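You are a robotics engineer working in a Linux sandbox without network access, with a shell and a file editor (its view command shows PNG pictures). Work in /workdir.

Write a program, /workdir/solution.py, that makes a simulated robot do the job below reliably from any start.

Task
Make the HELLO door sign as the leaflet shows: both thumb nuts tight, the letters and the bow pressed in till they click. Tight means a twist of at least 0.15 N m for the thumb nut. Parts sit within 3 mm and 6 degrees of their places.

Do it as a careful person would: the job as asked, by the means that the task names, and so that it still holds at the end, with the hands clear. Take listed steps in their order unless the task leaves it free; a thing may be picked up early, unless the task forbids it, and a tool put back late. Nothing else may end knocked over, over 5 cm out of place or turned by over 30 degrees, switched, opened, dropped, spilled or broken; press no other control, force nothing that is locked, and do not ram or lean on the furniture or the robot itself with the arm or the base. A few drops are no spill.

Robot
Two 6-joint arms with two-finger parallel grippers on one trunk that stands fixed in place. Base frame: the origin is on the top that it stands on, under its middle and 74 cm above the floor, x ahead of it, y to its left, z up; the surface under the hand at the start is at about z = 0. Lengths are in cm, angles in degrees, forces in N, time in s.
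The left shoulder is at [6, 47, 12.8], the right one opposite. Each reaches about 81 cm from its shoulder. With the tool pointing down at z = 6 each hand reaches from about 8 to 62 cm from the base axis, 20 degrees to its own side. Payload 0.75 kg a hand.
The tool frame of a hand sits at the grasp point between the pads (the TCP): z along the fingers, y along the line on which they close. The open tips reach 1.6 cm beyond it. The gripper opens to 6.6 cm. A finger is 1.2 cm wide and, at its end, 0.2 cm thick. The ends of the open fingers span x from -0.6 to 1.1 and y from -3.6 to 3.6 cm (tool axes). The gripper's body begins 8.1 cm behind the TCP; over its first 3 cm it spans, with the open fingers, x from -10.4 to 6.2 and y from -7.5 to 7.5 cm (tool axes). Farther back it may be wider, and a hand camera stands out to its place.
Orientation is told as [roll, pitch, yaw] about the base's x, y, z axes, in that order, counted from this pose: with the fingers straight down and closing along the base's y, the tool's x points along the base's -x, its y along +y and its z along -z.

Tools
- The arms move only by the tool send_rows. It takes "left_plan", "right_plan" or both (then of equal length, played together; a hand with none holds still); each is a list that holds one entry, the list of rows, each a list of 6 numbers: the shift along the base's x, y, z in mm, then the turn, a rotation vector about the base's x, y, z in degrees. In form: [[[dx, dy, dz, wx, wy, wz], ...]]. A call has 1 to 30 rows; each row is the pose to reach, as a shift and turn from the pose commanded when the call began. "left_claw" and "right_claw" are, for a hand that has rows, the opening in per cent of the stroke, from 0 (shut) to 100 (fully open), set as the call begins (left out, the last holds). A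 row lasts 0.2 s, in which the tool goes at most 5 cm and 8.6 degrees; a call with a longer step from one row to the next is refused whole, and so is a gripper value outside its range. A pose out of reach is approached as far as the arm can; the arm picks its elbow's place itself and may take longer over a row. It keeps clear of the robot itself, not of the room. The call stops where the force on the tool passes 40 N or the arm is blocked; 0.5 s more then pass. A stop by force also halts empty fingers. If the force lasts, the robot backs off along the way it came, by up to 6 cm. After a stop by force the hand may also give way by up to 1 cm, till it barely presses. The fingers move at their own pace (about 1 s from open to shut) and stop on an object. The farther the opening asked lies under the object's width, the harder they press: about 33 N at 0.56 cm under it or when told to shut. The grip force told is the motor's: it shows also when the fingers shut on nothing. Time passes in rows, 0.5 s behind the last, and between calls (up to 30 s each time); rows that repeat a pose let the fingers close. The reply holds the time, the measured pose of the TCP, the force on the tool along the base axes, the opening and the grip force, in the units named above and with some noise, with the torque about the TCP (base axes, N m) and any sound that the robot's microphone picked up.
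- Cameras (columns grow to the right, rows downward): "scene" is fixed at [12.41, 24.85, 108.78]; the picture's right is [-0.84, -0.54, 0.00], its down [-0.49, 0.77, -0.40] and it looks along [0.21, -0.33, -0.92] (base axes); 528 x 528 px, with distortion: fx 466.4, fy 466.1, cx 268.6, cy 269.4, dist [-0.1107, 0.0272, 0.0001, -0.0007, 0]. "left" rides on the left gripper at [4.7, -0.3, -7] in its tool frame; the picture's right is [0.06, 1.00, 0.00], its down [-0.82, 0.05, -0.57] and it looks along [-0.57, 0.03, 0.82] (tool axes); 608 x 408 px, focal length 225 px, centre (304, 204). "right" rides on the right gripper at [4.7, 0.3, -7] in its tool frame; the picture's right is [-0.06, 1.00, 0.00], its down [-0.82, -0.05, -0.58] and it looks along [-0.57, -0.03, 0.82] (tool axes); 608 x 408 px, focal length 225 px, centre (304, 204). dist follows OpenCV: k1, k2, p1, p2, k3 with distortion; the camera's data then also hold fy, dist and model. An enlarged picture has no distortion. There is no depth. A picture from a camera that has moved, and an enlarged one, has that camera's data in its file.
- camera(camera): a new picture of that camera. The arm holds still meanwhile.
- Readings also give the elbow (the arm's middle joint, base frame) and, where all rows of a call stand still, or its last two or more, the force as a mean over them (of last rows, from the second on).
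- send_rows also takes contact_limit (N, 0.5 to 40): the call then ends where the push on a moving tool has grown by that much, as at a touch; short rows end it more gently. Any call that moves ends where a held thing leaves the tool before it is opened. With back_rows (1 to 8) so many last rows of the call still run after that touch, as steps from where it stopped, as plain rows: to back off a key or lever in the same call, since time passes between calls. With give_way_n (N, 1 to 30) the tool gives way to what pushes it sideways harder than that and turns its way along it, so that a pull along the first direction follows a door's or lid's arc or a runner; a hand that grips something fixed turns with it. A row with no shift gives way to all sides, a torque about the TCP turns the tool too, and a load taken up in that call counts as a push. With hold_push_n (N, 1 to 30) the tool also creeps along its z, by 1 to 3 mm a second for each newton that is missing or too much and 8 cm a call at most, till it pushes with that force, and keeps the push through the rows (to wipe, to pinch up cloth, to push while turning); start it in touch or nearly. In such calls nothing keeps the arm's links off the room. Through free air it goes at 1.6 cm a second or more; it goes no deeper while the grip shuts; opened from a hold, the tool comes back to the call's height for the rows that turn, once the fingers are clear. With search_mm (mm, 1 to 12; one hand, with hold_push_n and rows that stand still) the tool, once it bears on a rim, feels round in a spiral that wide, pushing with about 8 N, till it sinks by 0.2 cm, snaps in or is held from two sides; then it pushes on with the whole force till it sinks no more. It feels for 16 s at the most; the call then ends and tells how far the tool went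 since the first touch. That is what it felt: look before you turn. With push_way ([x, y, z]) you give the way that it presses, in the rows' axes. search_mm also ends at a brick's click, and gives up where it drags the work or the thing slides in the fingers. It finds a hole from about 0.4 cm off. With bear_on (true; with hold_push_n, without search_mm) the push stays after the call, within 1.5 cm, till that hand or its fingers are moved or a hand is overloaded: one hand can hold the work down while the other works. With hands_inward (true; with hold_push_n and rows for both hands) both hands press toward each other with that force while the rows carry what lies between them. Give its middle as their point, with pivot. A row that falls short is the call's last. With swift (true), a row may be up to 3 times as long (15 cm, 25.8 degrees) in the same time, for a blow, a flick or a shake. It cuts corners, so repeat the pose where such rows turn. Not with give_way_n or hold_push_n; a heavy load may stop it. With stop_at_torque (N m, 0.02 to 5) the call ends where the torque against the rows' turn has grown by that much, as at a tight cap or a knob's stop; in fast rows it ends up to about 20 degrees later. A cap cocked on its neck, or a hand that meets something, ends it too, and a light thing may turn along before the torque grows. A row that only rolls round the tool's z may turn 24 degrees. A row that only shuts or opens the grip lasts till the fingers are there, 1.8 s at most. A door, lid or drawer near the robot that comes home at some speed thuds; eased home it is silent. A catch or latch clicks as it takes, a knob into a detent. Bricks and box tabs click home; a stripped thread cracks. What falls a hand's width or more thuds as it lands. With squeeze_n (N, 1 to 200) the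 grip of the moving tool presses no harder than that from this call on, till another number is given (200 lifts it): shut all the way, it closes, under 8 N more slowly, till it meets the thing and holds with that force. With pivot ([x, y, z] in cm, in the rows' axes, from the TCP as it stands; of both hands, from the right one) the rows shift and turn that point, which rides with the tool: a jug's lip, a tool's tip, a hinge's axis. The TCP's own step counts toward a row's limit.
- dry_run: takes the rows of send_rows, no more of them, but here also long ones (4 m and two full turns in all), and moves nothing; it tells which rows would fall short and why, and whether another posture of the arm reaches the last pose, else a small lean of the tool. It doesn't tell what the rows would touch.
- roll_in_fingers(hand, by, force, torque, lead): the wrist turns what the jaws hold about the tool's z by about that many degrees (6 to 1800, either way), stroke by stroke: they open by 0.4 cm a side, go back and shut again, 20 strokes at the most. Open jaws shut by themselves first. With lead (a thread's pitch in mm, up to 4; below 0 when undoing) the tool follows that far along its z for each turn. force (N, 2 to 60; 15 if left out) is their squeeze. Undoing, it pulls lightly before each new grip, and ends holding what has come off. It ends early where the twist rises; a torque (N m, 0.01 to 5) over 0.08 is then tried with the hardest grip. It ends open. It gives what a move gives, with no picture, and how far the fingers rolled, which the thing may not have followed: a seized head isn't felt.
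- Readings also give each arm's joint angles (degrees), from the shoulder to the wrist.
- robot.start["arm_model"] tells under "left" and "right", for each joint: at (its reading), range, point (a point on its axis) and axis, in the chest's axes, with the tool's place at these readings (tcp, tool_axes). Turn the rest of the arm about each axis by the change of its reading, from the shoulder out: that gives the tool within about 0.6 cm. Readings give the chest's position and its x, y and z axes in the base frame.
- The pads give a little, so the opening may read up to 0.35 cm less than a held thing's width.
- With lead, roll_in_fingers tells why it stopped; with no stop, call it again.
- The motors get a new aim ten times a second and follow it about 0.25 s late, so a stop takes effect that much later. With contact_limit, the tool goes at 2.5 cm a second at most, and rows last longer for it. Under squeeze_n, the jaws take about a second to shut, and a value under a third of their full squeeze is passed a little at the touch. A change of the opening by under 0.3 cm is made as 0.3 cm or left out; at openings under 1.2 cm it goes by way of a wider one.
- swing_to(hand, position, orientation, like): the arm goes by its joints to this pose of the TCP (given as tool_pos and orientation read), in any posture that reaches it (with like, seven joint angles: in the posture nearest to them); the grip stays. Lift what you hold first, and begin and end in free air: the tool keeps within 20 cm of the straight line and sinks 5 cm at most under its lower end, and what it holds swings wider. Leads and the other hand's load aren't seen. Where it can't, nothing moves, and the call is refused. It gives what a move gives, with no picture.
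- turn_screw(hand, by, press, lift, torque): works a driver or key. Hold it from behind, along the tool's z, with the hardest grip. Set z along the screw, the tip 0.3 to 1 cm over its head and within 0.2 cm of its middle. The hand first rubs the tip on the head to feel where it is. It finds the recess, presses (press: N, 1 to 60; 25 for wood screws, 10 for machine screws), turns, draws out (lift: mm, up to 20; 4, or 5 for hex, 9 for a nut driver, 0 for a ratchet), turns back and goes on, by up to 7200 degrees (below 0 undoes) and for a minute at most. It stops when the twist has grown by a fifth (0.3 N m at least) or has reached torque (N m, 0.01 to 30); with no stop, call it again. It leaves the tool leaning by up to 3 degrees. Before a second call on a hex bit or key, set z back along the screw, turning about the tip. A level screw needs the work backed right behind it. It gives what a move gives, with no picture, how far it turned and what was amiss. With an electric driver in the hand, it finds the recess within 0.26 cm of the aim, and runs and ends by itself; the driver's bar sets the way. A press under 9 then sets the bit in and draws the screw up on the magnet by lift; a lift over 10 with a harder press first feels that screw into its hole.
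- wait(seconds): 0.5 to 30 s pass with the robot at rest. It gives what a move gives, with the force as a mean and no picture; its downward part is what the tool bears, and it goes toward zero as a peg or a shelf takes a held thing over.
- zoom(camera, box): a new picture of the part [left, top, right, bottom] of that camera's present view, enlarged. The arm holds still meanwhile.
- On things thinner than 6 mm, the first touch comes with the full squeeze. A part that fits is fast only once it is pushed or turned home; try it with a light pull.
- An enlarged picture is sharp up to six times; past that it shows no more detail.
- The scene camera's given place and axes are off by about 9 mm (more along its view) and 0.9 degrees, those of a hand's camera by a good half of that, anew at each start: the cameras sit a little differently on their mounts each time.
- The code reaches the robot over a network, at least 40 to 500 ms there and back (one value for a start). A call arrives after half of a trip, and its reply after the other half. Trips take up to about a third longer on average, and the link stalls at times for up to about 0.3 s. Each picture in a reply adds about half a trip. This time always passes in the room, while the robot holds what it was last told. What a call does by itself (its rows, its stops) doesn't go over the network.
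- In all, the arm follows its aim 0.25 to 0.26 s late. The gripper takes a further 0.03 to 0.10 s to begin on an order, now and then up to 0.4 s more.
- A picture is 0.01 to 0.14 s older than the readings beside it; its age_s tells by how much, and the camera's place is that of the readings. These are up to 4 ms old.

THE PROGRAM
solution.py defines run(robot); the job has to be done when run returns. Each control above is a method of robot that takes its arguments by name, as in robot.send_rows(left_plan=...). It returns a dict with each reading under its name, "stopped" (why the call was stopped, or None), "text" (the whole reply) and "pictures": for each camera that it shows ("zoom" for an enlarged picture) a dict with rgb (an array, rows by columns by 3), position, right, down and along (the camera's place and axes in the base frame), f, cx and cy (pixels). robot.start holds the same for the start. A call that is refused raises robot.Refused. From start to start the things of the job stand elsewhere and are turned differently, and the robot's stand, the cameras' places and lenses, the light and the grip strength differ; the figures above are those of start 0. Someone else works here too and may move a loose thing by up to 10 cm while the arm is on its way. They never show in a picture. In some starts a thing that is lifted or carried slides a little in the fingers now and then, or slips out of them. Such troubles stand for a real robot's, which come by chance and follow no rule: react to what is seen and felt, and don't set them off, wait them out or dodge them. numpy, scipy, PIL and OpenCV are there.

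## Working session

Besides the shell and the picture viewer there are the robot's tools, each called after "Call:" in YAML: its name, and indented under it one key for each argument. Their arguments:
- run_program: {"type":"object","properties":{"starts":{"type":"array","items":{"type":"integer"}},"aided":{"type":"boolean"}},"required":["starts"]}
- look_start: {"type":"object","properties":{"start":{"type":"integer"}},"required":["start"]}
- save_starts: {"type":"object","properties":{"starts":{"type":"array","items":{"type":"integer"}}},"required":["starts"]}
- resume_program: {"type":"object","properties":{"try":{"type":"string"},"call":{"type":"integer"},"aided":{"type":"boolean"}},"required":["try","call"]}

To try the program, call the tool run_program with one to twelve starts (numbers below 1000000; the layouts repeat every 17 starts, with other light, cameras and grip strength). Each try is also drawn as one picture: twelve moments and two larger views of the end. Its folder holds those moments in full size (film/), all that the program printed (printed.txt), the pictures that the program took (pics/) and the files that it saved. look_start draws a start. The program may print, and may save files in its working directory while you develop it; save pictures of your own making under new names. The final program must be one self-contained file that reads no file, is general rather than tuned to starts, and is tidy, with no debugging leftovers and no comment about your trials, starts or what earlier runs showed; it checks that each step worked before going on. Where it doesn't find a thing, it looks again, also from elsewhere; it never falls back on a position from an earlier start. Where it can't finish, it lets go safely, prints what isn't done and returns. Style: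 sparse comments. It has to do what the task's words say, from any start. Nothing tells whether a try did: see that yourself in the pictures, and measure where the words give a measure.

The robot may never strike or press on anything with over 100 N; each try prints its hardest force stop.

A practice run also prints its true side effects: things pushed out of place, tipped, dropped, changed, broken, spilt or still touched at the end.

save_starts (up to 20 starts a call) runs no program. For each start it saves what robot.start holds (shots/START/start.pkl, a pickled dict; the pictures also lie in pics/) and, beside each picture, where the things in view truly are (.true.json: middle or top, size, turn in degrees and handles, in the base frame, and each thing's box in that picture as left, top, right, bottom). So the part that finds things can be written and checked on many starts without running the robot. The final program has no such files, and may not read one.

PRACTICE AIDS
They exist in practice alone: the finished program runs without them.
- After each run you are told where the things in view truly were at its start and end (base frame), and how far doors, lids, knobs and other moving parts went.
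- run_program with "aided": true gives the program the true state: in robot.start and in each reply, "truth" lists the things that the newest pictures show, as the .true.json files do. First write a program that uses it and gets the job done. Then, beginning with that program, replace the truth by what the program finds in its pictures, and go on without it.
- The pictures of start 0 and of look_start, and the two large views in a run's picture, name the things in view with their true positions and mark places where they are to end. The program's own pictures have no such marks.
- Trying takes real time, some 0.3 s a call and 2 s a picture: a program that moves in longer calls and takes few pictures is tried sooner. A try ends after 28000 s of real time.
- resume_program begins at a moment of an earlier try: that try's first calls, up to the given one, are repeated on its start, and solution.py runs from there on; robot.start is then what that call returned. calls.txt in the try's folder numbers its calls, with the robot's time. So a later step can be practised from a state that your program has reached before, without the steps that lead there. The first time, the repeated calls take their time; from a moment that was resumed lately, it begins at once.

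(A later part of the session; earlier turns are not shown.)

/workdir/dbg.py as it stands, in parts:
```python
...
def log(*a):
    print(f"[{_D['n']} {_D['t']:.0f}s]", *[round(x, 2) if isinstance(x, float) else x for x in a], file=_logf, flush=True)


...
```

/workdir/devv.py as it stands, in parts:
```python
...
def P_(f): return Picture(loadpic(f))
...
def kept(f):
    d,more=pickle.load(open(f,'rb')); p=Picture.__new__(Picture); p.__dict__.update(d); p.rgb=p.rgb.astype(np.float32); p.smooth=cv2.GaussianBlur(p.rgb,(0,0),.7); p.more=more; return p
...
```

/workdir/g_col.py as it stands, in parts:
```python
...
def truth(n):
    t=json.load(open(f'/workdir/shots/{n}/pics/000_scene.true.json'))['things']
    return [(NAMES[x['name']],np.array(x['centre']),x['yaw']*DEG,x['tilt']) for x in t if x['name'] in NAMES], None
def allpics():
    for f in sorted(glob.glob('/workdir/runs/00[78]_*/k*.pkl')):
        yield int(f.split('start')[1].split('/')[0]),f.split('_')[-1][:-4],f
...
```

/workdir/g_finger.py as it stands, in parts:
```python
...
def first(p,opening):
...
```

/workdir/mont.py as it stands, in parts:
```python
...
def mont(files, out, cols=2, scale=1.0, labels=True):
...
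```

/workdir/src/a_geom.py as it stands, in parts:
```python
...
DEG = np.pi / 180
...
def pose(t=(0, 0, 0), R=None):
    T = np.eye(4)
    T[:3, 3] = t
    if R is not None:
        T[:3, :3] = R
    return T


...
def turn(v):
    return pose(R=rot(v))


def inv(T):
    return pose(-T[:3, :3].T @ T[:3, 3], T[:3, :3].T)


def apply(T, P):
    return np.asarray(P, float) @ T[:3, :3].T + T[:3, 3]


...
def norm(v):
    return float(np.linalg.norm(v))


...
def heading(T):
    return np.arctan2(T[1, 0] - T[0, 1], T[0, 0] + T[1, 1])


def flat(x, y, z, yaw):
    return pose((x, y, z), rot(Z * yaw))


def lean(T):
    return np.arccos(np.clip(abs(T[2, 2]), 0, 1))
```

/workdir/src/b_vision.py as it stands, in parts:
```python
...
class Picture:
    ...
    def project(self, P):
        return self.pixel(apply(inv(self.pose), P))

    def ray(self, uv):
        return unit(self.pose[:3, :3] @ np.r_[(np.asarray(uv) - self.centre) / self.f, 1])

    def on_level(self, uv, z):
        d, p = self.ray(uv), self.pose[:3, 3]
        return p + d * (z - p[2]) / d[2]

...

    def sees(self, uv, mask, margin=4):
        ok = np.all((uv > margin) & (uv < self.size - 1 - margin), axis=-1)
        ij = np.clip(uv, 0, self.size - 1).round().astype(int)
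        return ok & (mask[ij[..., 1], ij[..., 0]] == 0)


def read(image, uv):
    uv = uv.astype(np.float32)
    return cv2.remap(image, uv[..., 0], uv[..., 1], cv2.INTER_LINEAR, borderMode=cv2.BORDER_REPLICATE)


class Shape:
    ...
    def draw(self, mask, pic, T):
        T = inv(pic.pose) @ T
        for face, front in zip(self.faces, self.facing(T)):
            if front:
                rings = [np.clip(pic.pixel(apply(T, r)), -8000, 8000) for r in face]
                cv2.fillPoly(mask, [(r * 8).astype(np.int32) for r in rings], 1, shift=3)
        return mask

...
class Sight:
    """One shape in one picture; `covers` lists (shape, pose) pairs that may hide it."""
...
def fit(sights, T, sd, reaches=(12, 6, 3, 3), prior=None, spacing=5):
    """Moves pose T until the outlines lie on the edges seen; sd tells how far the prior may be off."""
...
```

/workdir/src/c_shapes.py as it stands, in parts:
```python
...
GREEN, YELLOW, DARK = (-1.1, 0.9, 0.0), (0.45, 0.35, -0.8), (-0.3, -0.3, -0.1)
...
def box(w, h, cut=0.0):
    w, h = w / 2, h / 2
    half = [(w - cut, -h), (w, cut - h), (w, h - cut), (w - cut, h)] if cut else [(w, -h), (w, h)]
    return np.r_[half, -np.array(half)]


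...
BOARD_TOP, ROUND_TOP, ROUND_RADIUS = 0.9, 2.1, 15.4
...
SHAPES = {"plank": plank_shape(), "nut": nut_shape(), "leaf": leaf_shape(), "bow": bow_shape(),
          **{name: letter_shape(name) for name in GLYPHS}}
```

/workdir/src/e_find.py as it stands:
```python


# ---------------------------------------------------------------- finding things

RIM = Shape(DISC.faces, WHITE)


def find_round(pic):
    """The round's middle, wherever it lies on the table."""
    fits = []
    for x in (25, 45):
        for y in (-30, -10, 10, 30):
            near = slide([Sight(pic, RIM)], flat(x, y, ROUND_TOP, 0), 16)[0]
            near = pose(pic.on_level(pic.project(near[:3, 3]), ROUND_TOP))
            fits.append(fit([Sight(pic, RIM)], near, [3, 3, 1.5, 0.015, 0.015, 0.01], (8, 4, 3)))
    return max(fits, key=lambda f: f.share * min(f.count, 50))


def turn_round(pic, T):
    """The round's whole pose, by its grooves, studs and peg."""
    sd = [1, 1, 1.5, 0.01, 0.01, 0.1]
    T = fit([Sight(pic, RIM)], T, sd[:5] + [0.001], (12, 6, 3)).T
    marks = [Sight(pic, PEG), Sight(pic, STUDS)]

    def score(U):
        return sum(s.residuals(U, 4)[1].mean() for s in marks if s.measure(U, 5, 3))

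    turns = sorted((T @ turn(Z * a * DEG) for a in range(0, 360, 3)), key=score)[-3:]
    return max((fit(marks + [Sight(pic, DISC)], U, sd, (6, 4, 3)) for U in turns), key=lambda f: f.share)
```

View /workdir/v/a.png

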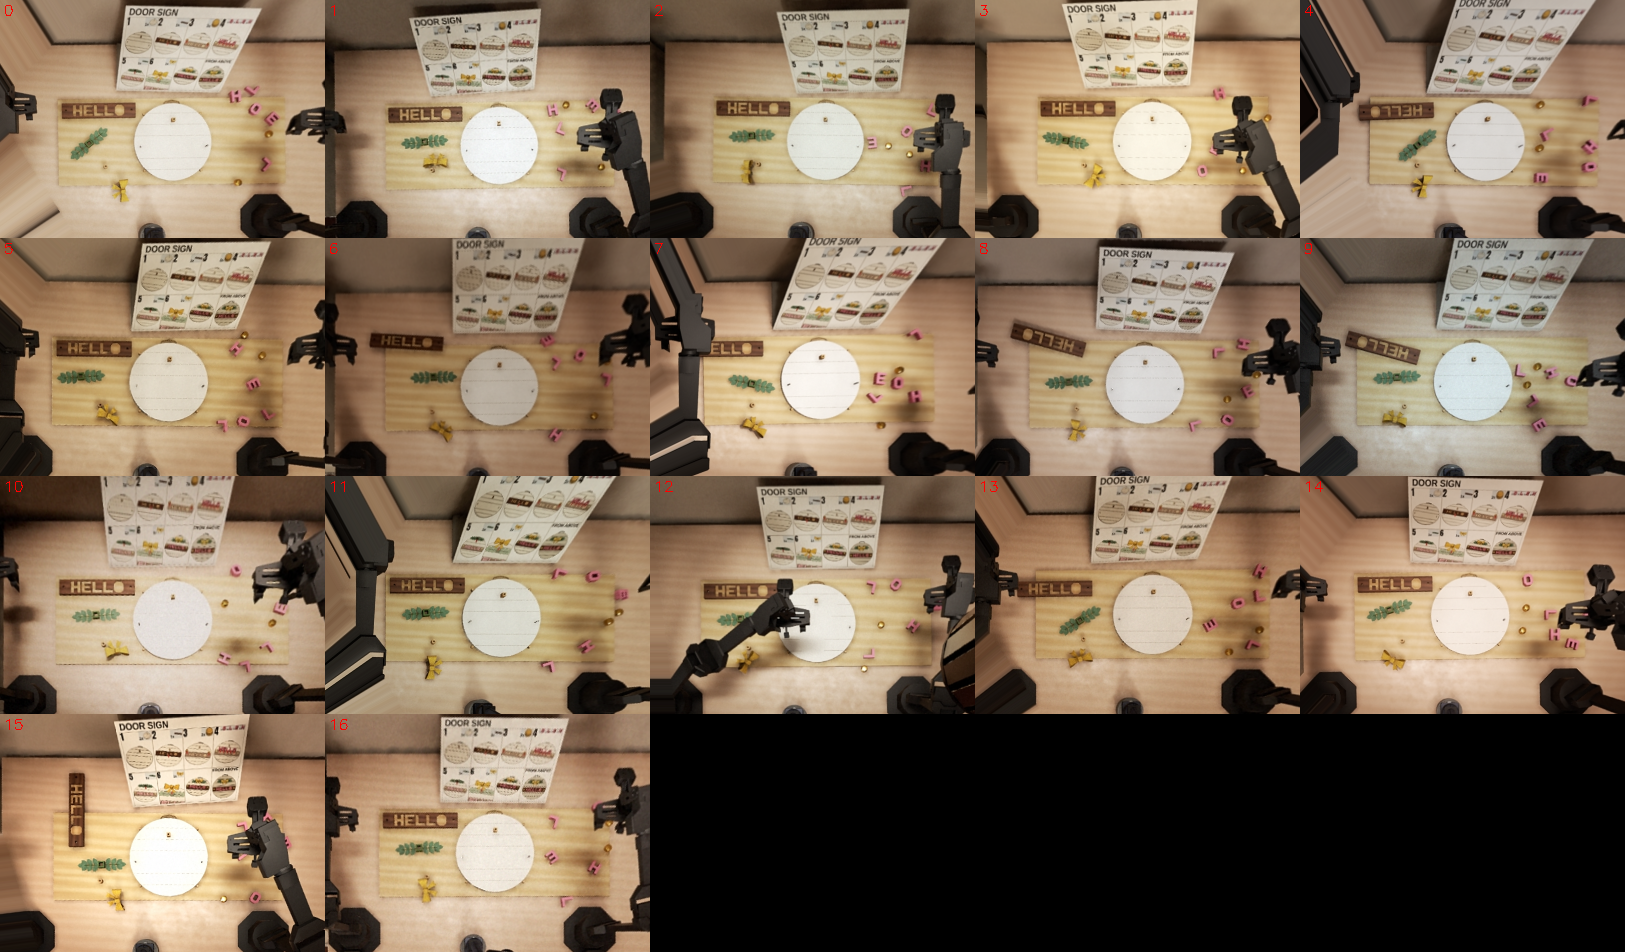

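```bash
cd /workdir && python3 - <<'E'
import re
s=open('src/b_vision.py').read()
s=s.replace('''    def sees(self, uv, mask, margin=4):''','''    def plan(self, at, half, cell):
        """What a camera in the same place would see of this square when looking straight down."""
        view = copy.copy(self)
        view.size = (2 * np.ones(2) * half / cell).astype(int)
        view.pose, view.f = pose(self.pose[:3, 3], np.diag([1.0, -1, -1])), (self.pose[2, 3] - at[2]) / cell
        view.centre = np.zeros(2)
        view.centre = view.size / 2 - view.project(at)
        ij = np.dstack(np.meshgrid(*map(np.arange, view.size)))
        uv = self.project(apply(view.pose, np.dstack([(ij - view.centre) / view.f, np.ones(ij.shape[:2])])))
        blur = 0.4 * cell * self.f / norm(self.pose[:3, 3] - at)
        view.rgb = view.smooth = read(cv2.GaussianBlur(self.rgb, (0, 0), max(blur, 0.7)), uv)
        view.hidden = (~self.sees(uv, self.hidden, 1)).astype(np.uint8)
        return view

    def sees(self, uv, mask, margin=4):''')
open('src/b_vision.py','w').write(s)
s=open('src/e_find.py').read()
s+='''

LETTERS = "HELO"
# half length, turns to try, and ways to lie (tilt about x and y, height of the origin over the ground)
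LYING = {"plank": (15, range(0, 360, 6), [(0, 0, 0)]),
         "leaf": (9.5, range(0, 180, 10), [(0, 0, 0)]),
         "bow": (5, range(0, 360, 20), [(26, 0, 0), (14, 20, 0), (14, -20, 0), (-45, 0, 0)]),
         "nut": (1.5, [0], [(0, 0, 0)]),
         "H": (2.9, range(0, 180, 15), [(0, 0, 0)]), "O": (2.9, range(0, 180, 15), [(0, 0, 0)]),
         "E": (2.9, range(0, 360, 15), [(0, 0, 0)]), "L": (2.9, range(0, 360, 15), [(0, 0, 0)])}


def tint_map(view, tint):
    """The tint over its usual level in the view, within the range that a part shows."""
    level = np.log(view.smooth + 10) @ tint
    clear = (view.hidden == 0) & (view.smooth.max(2) > 30)
    usual = np.percentile(level[clear], 35) if clear.any() else 0
    return np.where(clear, np.clip(level - usual, -0.1, 0.45), 0).astype(np.float32)


def likeness(level, figure, margin):
    """How much the map looks like the figure on a plain margin, for each shift that keeps it inside."""
    x, y, w, h = cv2.boundingRect(cv2.dilate(figure, np.ones((2 * margin + 1,) * 2, np.uint8)))
    if w == 0 or not figure.any():
        return -1.0, (0, 0)
    figure = figure[y:y + h, x:x + w].astype(np.float32)
    support = np.zeros_like(figure)
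    cv2.fillConvexPoly(support, cv2.convexHull(cv2.findNonZero(figure)), 1)
    support = cv2.dilate(support, cv2.getStructuringElement(cv2.MORPH_ELLIPSE, (2 * margin + 1,) * 2))
    support /= support.sum()
    share = (figure * support).sum()
    mean, square, together = (cv2.matchTemplate(a, b, cv2.TM_CCORR) for a, b in
                              ((level, support), (level ** 2, support), (level, (figure - share) * support)))
    score = together / np.sqrt(share * (1 - share) * (np.maximum(square - mean ** 2, 0) + 0.04 ** 2) + 1e-9)
    return score, (x, y)


class Part:
    def __init__(self, name, T, score=0.0):
        self.name, self.T, self.score = name, T, score

    @property
    def shape(self):
        return SHAPES[self.name]

    @property
    def middle(self):
        return apply(self.T, self.shape.middle)


def judge(pic, name, T):
    """How well a part at this pose explains the colours round it, up to 1."""
    half = LYING[name][0]
    view = pic.plan(apply(T, SHAPES[name].middle), 1.5 * half + 3, 0.06 + half / 60)
    figure = SHAPES[name].draw(np.zeros_like(view.hidden), view, T)
    if (figure & view.hidden).sum() >= 0.6 * figure.sum():
        return 0.0
    score, (x, y) = likeness(tint_map(view, SHAPES[name].tint), figure & ~view.hidden, 6)
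    return float(score[y, x])


def identify(pic, names, at, span):
    """The part, out of those named, that the picture shows within span of this point."""
    half = LYING[names[0]][0]
    cell = 0.08 + half / 35
    view = pic.plan(at, 1.25 * half + span + 1.5, cell)
    level = tint_map(view, SHAPES[names[0]].tint)
    guesses = []
    for name in names:
        shape = SHAPES[name]
        for tx, ty, _ in LYING[name][2]:
            for yaw in LYING[name][1]:
                T = flat(*at, yaw * DEG) @ turn(np.array([tx, ty, 0]) * DEG) @ pose(-shape.middle)
                score, corner = likeness(level, shape.draw(np.zeros_like(view.hidden), view, T), 4)
                _, best, _, place = cv2.minMaxLoc(score)
                guesses.append((best, name, pose(np.r_[(np.array(place) - corner) * (cell, -cell), 0]) @ T))
    guesses.sort(key=lambda g: -g[0])
    parts = []
    for best, name, T in guesses[:5]:
        if best > max(0.35, guesses[0][0] - 0.12):
            found = fit_part([pic], name, T, 0.5)
            parts.append(Part(name, found.T, judge(pic, name, found.T) * (0.5 + 0.5 * found.share)))
    return max(parts, key=lambda p: p.score, default=Part(names[0], pose(at)))


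def fit_part(pics, name, T, off):
    """Fits a lying part whose outline may be off by so many cm."""
    shape, half = SHAPES[name], LYING[name][0]
    centre = pose(shape.middle)
    tilt = 0.25 if name == "bow" else min(0.15, 0.6 / half)
    reach = int(np.clip(off * pics[-1].f / norm(pics[-1].pose[:3, 3] - T[:3, 3]), 4, 24))
    found = fit([Sight(pic, shape, offset=inv(centre)) for pic in pics], T @ centre,
                [1, 1, 0.7, tilt, tilt, 0.01 if name == "nut" else 0.3], (reach, reach * 2 // 3 + 1, 4, 3), spacing=3)
    found.T = found.T @ inv(centre)
    return found


def search(pic, names, at, span, allowed):
    """All parts of these names that the picture shows within span of this point, the best first."""
    half = LYING[names[0]][0]
    size, cell = min(half / 1.7, 3), 0.3
    at = np.array([at[0], at[1], BOARD_TOP + 0.8])
    view = pic.plan(at, span + 3, cell)
    level = tint_map(view, SHAPES[names[0]].tint)
    spots = cv2.GaussianBlur(level, (0, 0), size / cell) - cv2.GaussianBlur(level, (0, 0), 2.5 * size / cell)
    top = (spots == cv2.dilate(spots, np.ones((int(half / cell) | 1,) * 2))) & (spots > 0.025)
    places = [view.on_level(ij[::-1], at[2]) for ij in np.argwhere(top)[np.argsort(-spots[top])]]
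    places = [p for p in places if allowed(p)][:9 if half < 4 else 3]
    parts = []
    for part in sorted((identify(pic, names, p, 0.6 * half) for p in places), key=lambda p: -p.score):
        if part.score > 0.45 and allowed(part.middle) and all(norm(part.middle - p.middle) > half for p in parts):
            parts.append(part)
    return parts
'''
open('src/e_find.py','w').write(s)
E
cat > g_det.py <<'E'
from g_col import *
import time
from multiprocessing import Pool
def one(a):
    n,tag,f=a
    p=kept(f); things,_=truth(n); out=[]
    cy=-14 if n==4 else -9
    allowed=lambda q: 10<q[0]<68 and not (q[0]>57 and abs(q[1]-cy+2)<24) and norm(q[:2]-(37.5,cy))>15
    at=(38,22) if 'L' in tag else (38,-42)
    for names in ([['plank'],['leaf'],['bow']] if 'L' in tag else [['nut'],LETTERS]):
        t=time.time(); parts=search(p,names,at,26,allowed); t=time.time()-t
        tr=[x for x in things if x[0] in list(names)]
        for q in parts:
            x=min(tr,key=lambda x:norm(x[1][:2]-q.middle[:2])); d=norm(x[1][:2]-q.middle[:2])
            per={'H':180,'O':180,'leaf':180}.get(q.name,360); dy=((heading(q.T)-x[2])/DEG+per/2)%per-per/2
            ok=d<4 and x[0]==q.name and (abs(dy)<15 or q.name=='nut')
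            out.append((n,tag,q.name,'ok' if ok else 'WRONG' if d<4 else 'FALSE',round(q.score,2),x[0],round(dy),round(lean(q.T)/DEG),x[3],q.middle.round(1),round(t,1)))
        for x in tr:
            if all(norm(x[1][:2]-q.middle[:2])>4 for q in parts) and p.sees(p.project(x[1]),p.hidden,15): out.append((n,tag,x[0],'MISS',0,'',0,0,x[3],x[1],round(t,1)))
    return out
if __name__=='__main__':
    cv2.setNumThreads(1)
    R=sum(Pool(2).map(one,list(allpics())),[])
    for k in ('plank','leaf','bow','nut','H','E','L','O'):
        for tg in ('scene','hand'):
            s=[r[4] for r in R if r[2]==k and r[3]=='ok' and tg in r[1]]; print(k,tg,len(s),np.percentile(s,[0,10,50]) if s else '','t',max([r[-1] for r in R if r[2]==k]))
    for r in R:
        if r[3]!='ok': print(*r)
E
time OMP_NUM_THREADS=1 python3 g_det.py
```

```text
plank scene 9 [0.62  0.788 0.84 ] t 0.5
plank hand 11 [0.81 0.82 0.83] t 0.5
leaf scene 9 [0.79  0.806 0.84 ] t 0.2
leaf hand 11 [0.72 0.79 0.8 ] t 0.2
bow scene 9 [0.78  0.788 0.82 ] t 0.5
bow hand 6 [0.47  0.605 0.765] t 0.5
nut scene 14 [0.49  0.661 0.85 ] t 0.1
nut hand 18 [0.47  0.544 0.74 ] t 0.1
H scene 8 [0.86  0.874 0.9  ] t 0.9
H hand 12 [0.73  0.757 0.85 ] t 0.9
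E scene 7 [0.87 0.87 0.89] t 0.9
E hand 13 [0.78 0.79 0.82] t 0.9
L scene 17 [0.74  0.844 0.9  ] t 0.9
L hand 29 [0.8  0.82 0.87] t 0.9
O scene 8 [0.86  0.881 0.9  ] t 0.9
O hand 13 [0.77  0.806 0.86 ] t 0.9
0 handR nut MISS 0  0 0 0 [ 40.2 -47.6   2. ] 0.1
0 handR L WRONG 0.77 H -176 2 0 [ 55.7 -33.8   1.6] 0.8
0 handR L WRONG 0.49 L 173 3 0 [ 56.4 -44.    1.7] 0.8
1 sceneR O MISS 0  0 0 25 [ 49.1 -55.6   1.6] 0.6
10 handR nut MISS 0  0 0 0 [ 36.3 -47.9   2. ] 0.1
10 handR L WRONG 0.57 L -77 1 18 [ 17.4 -36.9   1.7] 0.5
10 handL bow FALSE 0.47 bow -138 28 24 [50.4  6.5  1.8] 0.5
12 sceneR nut MISS 0  0 0 0 [ 19.2 -27.8   1.1] 0.1
12 sceneR E MISS 0  0 0 15 [ 44.3 -56.6   1.4] 0.7
12 handR nut FALSE 0.48 nut -22 0 0 [ 25.7 -20.    1.6] 0.1
12 handR nut MISS 0  0 0 0 [ 36.5 -34.6   2. ] 0.1
12 handR nut MISS 0  0 0 0 [ 19.2 -27.8   1.1] 0.1
12 handR L WRONG 0.71 O -106 3 0 [ 51.4 -37.9   1.7] 0.9
12 handL bow MISS 0  0 0 55 [23.1 19.1  3.1] 0.5
15 sceneR nut MISS 0  0 0 0 [ 38.7 -47.    2. ] 0.1
15 sceneR nut MISS 0  0 0 0 [ 20.8 -30.8   2. ] 0.1
15 sceneR L WRONG 0.54 E -4 7 18 [ 42.8 -53.8   1.6] 0.5
15 sceneR L WRONG 0.47 H 7 7 0 [ 51.9 -47.    1.6] 0.5
15 sceneR L MISS 0  0 0 0 [ 38.9 -37.8   1.8] 0.5
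15 handR L WRONG 0.61 H 90 2 0 [ 53.8 -46.1   1.7] 0.4
15 handR O MISS 0  0 0 0 [ 21.4 -43.4   1.8] 0.8
2 handR nut MISS 0  0 0 0 [ 36.  -34.4   2. ] 0.1
4 handR nut MISS 0  0 0 0 [ 35.2 -35.5   2. ] 0.1
6 sceneR nut MISS 0  0 0 0 [ 47.6 -52.4   2. ] 0.1
7 handR nut MISS 0  0 0 0 [ 40.7 -40.1   2. ] 0.1
real	0m20.631s
user	0m40.404s
sys	0m0.135s
```

```bash
cd /workdir && python3 - <<'E'
from g_col import *
ims=[]
for n,tag,at in [(0,'handR',(40.2,-47.6)),(10,'handR',(36.3,-47.9)),(12,'sceneR',(19.2,-27.8)),(12,'handR',(36.5,-34.6)),(15,'sceneR',(38.7,-47)),(15,'sceneR',(20.8,-30.8)),(2,'handR',(36,-34.4)),(4,'handR',(35.2,-35.5)),(6,'sceneR',(47.6,-52.4)),(7,'handR',(40.7,-40.1)),(0,'handR',(55.7,-33.8)),(12,'handR',(51.4,-37.9)),(12,'handL',(23,19))]:
    for m,t,f in allpics():
        if m==n and t==tag:
            p=kept(f)
            if not p.sees(p.project(np.r_[at,2]),p.hidden,15): continue
            v=p.plan(np.r_[at,2],6,.07); im=v.rgb.astype(np.uint8).copy(); im[v.hidden>0,2]=120
            lv=(tint_map(v,np.float32(YELLOW))+.1)/.55*255
            cv2.putText(im,f'{n}{tag}',(2,12),0,.4,(255,0,0))
            ims.append(np.vstack([im,np.dstack([lv]*3).astype(np.uint8)]))
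mont(ims,'v/a.png',9,1)
E
```

```text
(no output)
```

View /workdir/v/a.png

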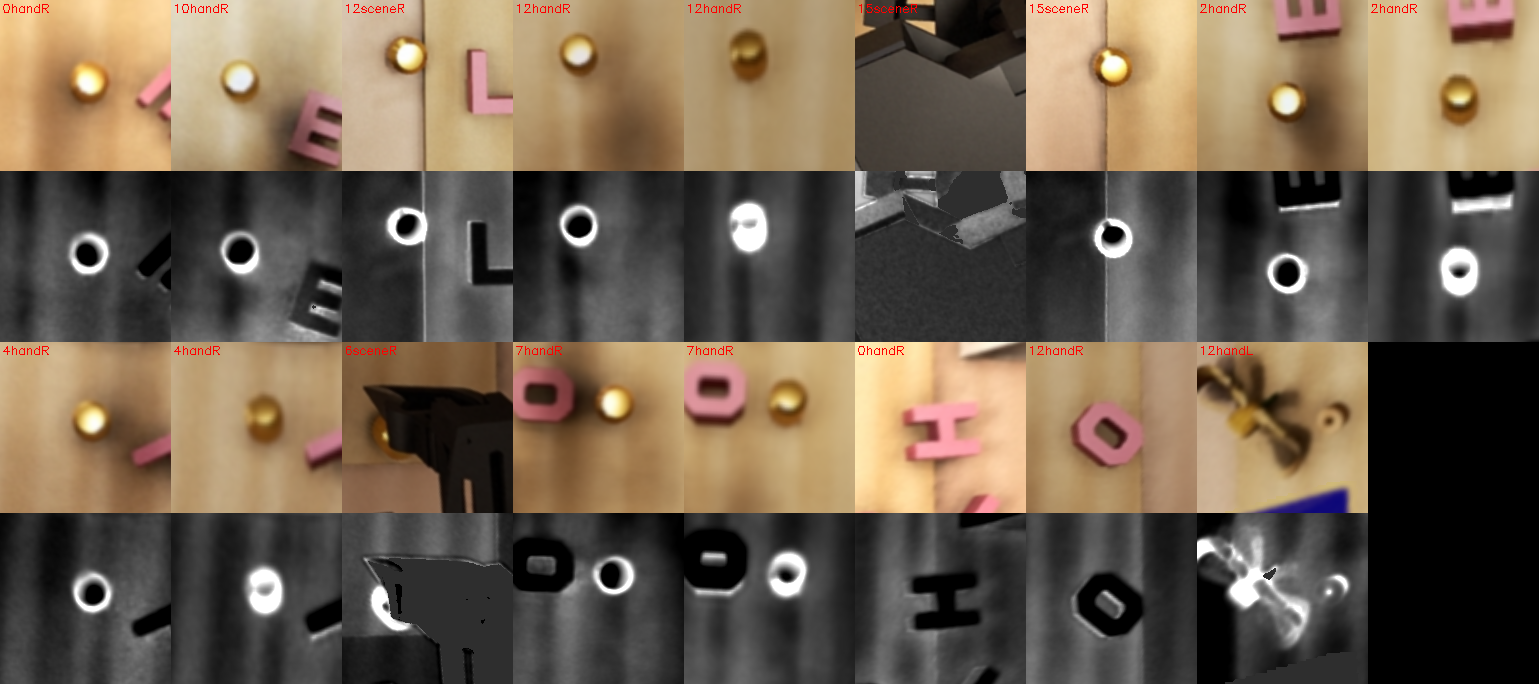

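```bash
cd /workdir && python3 - <<'E'
s=open('src/e_find.py').read()
s=s.replace('''def tint_map(view, tint):
    """The tint over its usual level in the view, within the range that a part shows."""
    level = np.log(view.smooth + 10) @ tint
''','''def tint_map(view, name):
    """The part's tint over its usual level in the view, within the range that a part shows."""
    level = np.log(view.smooth + 10) @ SHAPES[name].tint
    if name == "nut":
        glint = int(2.2 * view.f / view.pose[2, 3]) | 1
        level = cv2.morphologyEx(level, cv2.MORPH_CLOSE, cv2.getStructuringElement(cv2.MORPH_ELLIPSE, (glint, glint)))
''')
s=s.replace("tint_map(view, SHAPES[name].tint)","tint_map(view, name)").replace("tint_map(view, SHAPES[names[0]].tint)","tint_map(view, names[0])")
a=s.index("def likeness"); b=s.index("class Part")
s=s[:a]+'''def likeness(level, figure, margin):
    """How much the map looks like the figure on a plain ground, for each place of the figure's box."""
    support = np.zeros_like(figure)
    cv2.fillConvexPoly(support, cv2.boxPoints(cv2.minAreaRect(cv2.findNonZero(figure))).round().astype(np.int32), 1)
    support = cv2.dilate(support, cv2.getStructuringElement(cv2.MORPH_ELLIPSE, (2 * margin + 1,) * 2))
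    x, y, w, h = cv2.boundingRect(support)
    figure, support = (m[y:y + h, x:x + w].astype(np.float32) for m in (figure, support))
    support /= support.sum()
    share = (figure * support).sum()
    mean, square, together = (cv2.matchTemplate(a, b, cv2.TM_CCORR) for a, b in
                              ((level, support), (level ** 2, support), (level, (figure - share) * support)))
    score = together / np.sqrt(share * (1 - share) * (np.maximum(square - mean ** 2, 0) + 0.04 ** 2) + 1e-9)
    return score, (x, y)


'''+s[b:]
open('src/e_find.py','w').write(s)
E
time OMP_NUM_THREADS=1 python3 g_det.py
```

```text
plank scene 9 [0.63 0.79 0.84] t 0.5
plank hand 11 [0.81 0.82 0.83] t 0.5
leaf scene 9 [0.8   0.816 0.85 ] t 0.2
leaf hand 11 [0.73 0.8  0.81] t 0.2
bow scene 9 [0.78  0.788 0.82 ] t 0.6
bow hand 6 [0.51  0.635 0.78 ] t 0.6
nut scene 16 [0.84  0.87  0.905] t 0.2
nut hand 25 [0.53 0.82 0.89] t 0.2
H scene 8 [0.86  0.881 0.9  ] t 1.1
H hand 12 [0.74  0.767 0.855] t 1.1
E scene 7 [0.88  0.886 0.9  ] t 1.1
E hand 13 [0.78  0.792 0.82 ] t 1.1
L scene 17 [0.75  0.848 0.91 ] t 1.1
L hand 29 [0.82  0.838 0.88 ] t 1.1
O scene 8 [0.88  0.894 0.905] t 1.1
O hand 13 [0.79  0.826 0.88 ] t 1.1
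0 handR nut FALSE 0.52 nut -80 1 0 [ 23.  -17.1   1.6] 0.1
0 handR L WRONG 0.79 H -176 2 0 [ 55.7 -33.8   1.6] 1.0
0 handR L WRONG 0.54 L 170 4 0 [ 56.5 -43.9   1.7] 1.0
1 sceneR O MISS 0  0 0 25 [ 49.1 -55.6   1.6] 1.0
10 handR nut FALSE 0.49 nut 34 0 0 [ 21.2 -30.3   1.7] 0.1
10 handR nut FALSE 0.47 nut 34 0 0 [ 22.2 -27.8   2.1] 0.1
10 handR L WRONG 0.6 L -77 1 18 [ 17.4 -36.9   1.7] 0.5
12 sceneR E MISS 0  0 0 15 [ 44.3 -56.6   1.4] 1.1
12 handR nut FALSE 0.49 nut -22 0 0 [ 24.4 -28.6   1.9] 0.1
12 handR nut FALSE 0.46 nut -22 0 0 [ 25.7 -20.    1.6] 0.1
12 handR nut MISS 0  0 0 0 [ 19.2 -27.8   1.1] 0.1
12 handR L WRONG 0.74 O -106 3 0 [ 51.4 -37.9   1.7] 1.1
12 handL bow MISS 0  0 0 55 [23.1 19.1  3.1] 0.6
15 sceneR nut MISS 0  0 0 0 [ 38.7 -47.    2. ] 0.1
15 sceneR L WRONG 0.56 E -4 7 18 [ 42.8 -53.8   1.6] 0.7
15 sceneR L WRONG 0.47 H 6 8 0 [ 51.9 -47.    1.7] 0.7
15 sceneR L MISS 0  0 0 0 [ 38.9 -37.8   1.8] 0.7
15 handR L WRONG 0.64 H 90 2 0 [ 53.8 -46.1   1.7] 0.6
15 handR O MISS 0  0 0 0 [ 21.4 -43.4   1.8] 1.1
4 handR nut FALSE 0.48 nut 178 2 0 [ 23.  -20.7   1.7] 0.1
6 sceneR nut MISS 0  0 0 0 [ 47.6 -52.4   2. ] 0.1
real	0m24.939s
user	0m48.269s
sys	0m0.239s
```

```bash
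cd /workdir
python3 - <<'E'
from g_col import *
# leaflet corners: white sheet's outline in each scene picture, then triangulate
P=[];D=[[],[],[],[]]
for n in (0,1,2,3,5,6,8,9,12,13,14,15,16):
    p=P_(f'shots/{n}/pics/000_scene.png')
    lv=np.log(p.smooth+10)@np.float32([-.6,0,.6]); c=p.project(np.array([33,-9,2.1])).astype(int); b=p.project(np.array([28,12,.9])).astype(int)
    m=((lv>lv[c[1],c[0]]-.075)&(p.smooth.mean(2)>.55*p.smooth[c[1],c[0]].mean())).astype(np.uint8)
    m=cv2.morphologyEx(m,cv2.MORPH_OPEN,np.ones((2,2),np.uint8))
    k,lab=cv2.connectedComponents(cv2.morphologyEx(m,cv2.MORPH_CLOSE,np.ones((3,3),np.uint8))); s=p.project(np.array([66,-11,12.])).astype(int)
    w=lab[s[1]-15:s[1]+15,s[0]-15:s[0]+15]; l=np.bincount(w[w>0]).argmax()
    h=cv2.approxPolyDP(cv2.convexHull(cv2.findNonZero((lab==l).astype(np.uint8))),6,True)[:,0]
    if len(h)!=4: continue
    g=np.array([p.on_level(u,0) for u in h]); o=np.argsort(g[:,0]); o=np.r_[sorted(o[:2],key=lambda i:g[i,1]),sorted(o[2:],key=lambda i:g[i,1])]
    P.append(p.pose[:3,3]); [D[i].append(p.ray(h[j])) for i,j in enumerate(o)]
    print(n,p.pose[:3,3].round(0),g[o[:2],:2].round(1).ravel(), 'top at z26.5',np.array([p.on_level(h[j],26.5)[:2] for j in o[2:]]).round(1).ravel())
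E
```

```text
0 [ 12.  25. 109.] [ 59.  -28.7  59.3  12.7] top at z26.5 [ 72.2 -27.8  73.   13. ]
3 [  9. -13. 117.] [ 61.5 -26.3  60.4  15.3] top at z26.5 [ 75.9 -25.3  74.3  16.1]
5 [-15.  28. 143.] [ 59.7 -35.2  58.9   6.4] top at z26.5 [ 73.1 -34.1  72.1   7.2]
8 [ 13.  14. 116.] [ 57.3 -30.3  59.4  10.8] top at z26.5 [ 71.3 -30.8  73.3  10.3]
13 [  6.  26. 116.] [ 63.1 -29.7  61.1  12.9] top at z26.5 [ 76.8 -27.8  74.8  14.3]Traceback (most recent call last):
  File "<stdin>", line 10, in <module>
ValueError: attempt to get argmax of an empty sequence
```

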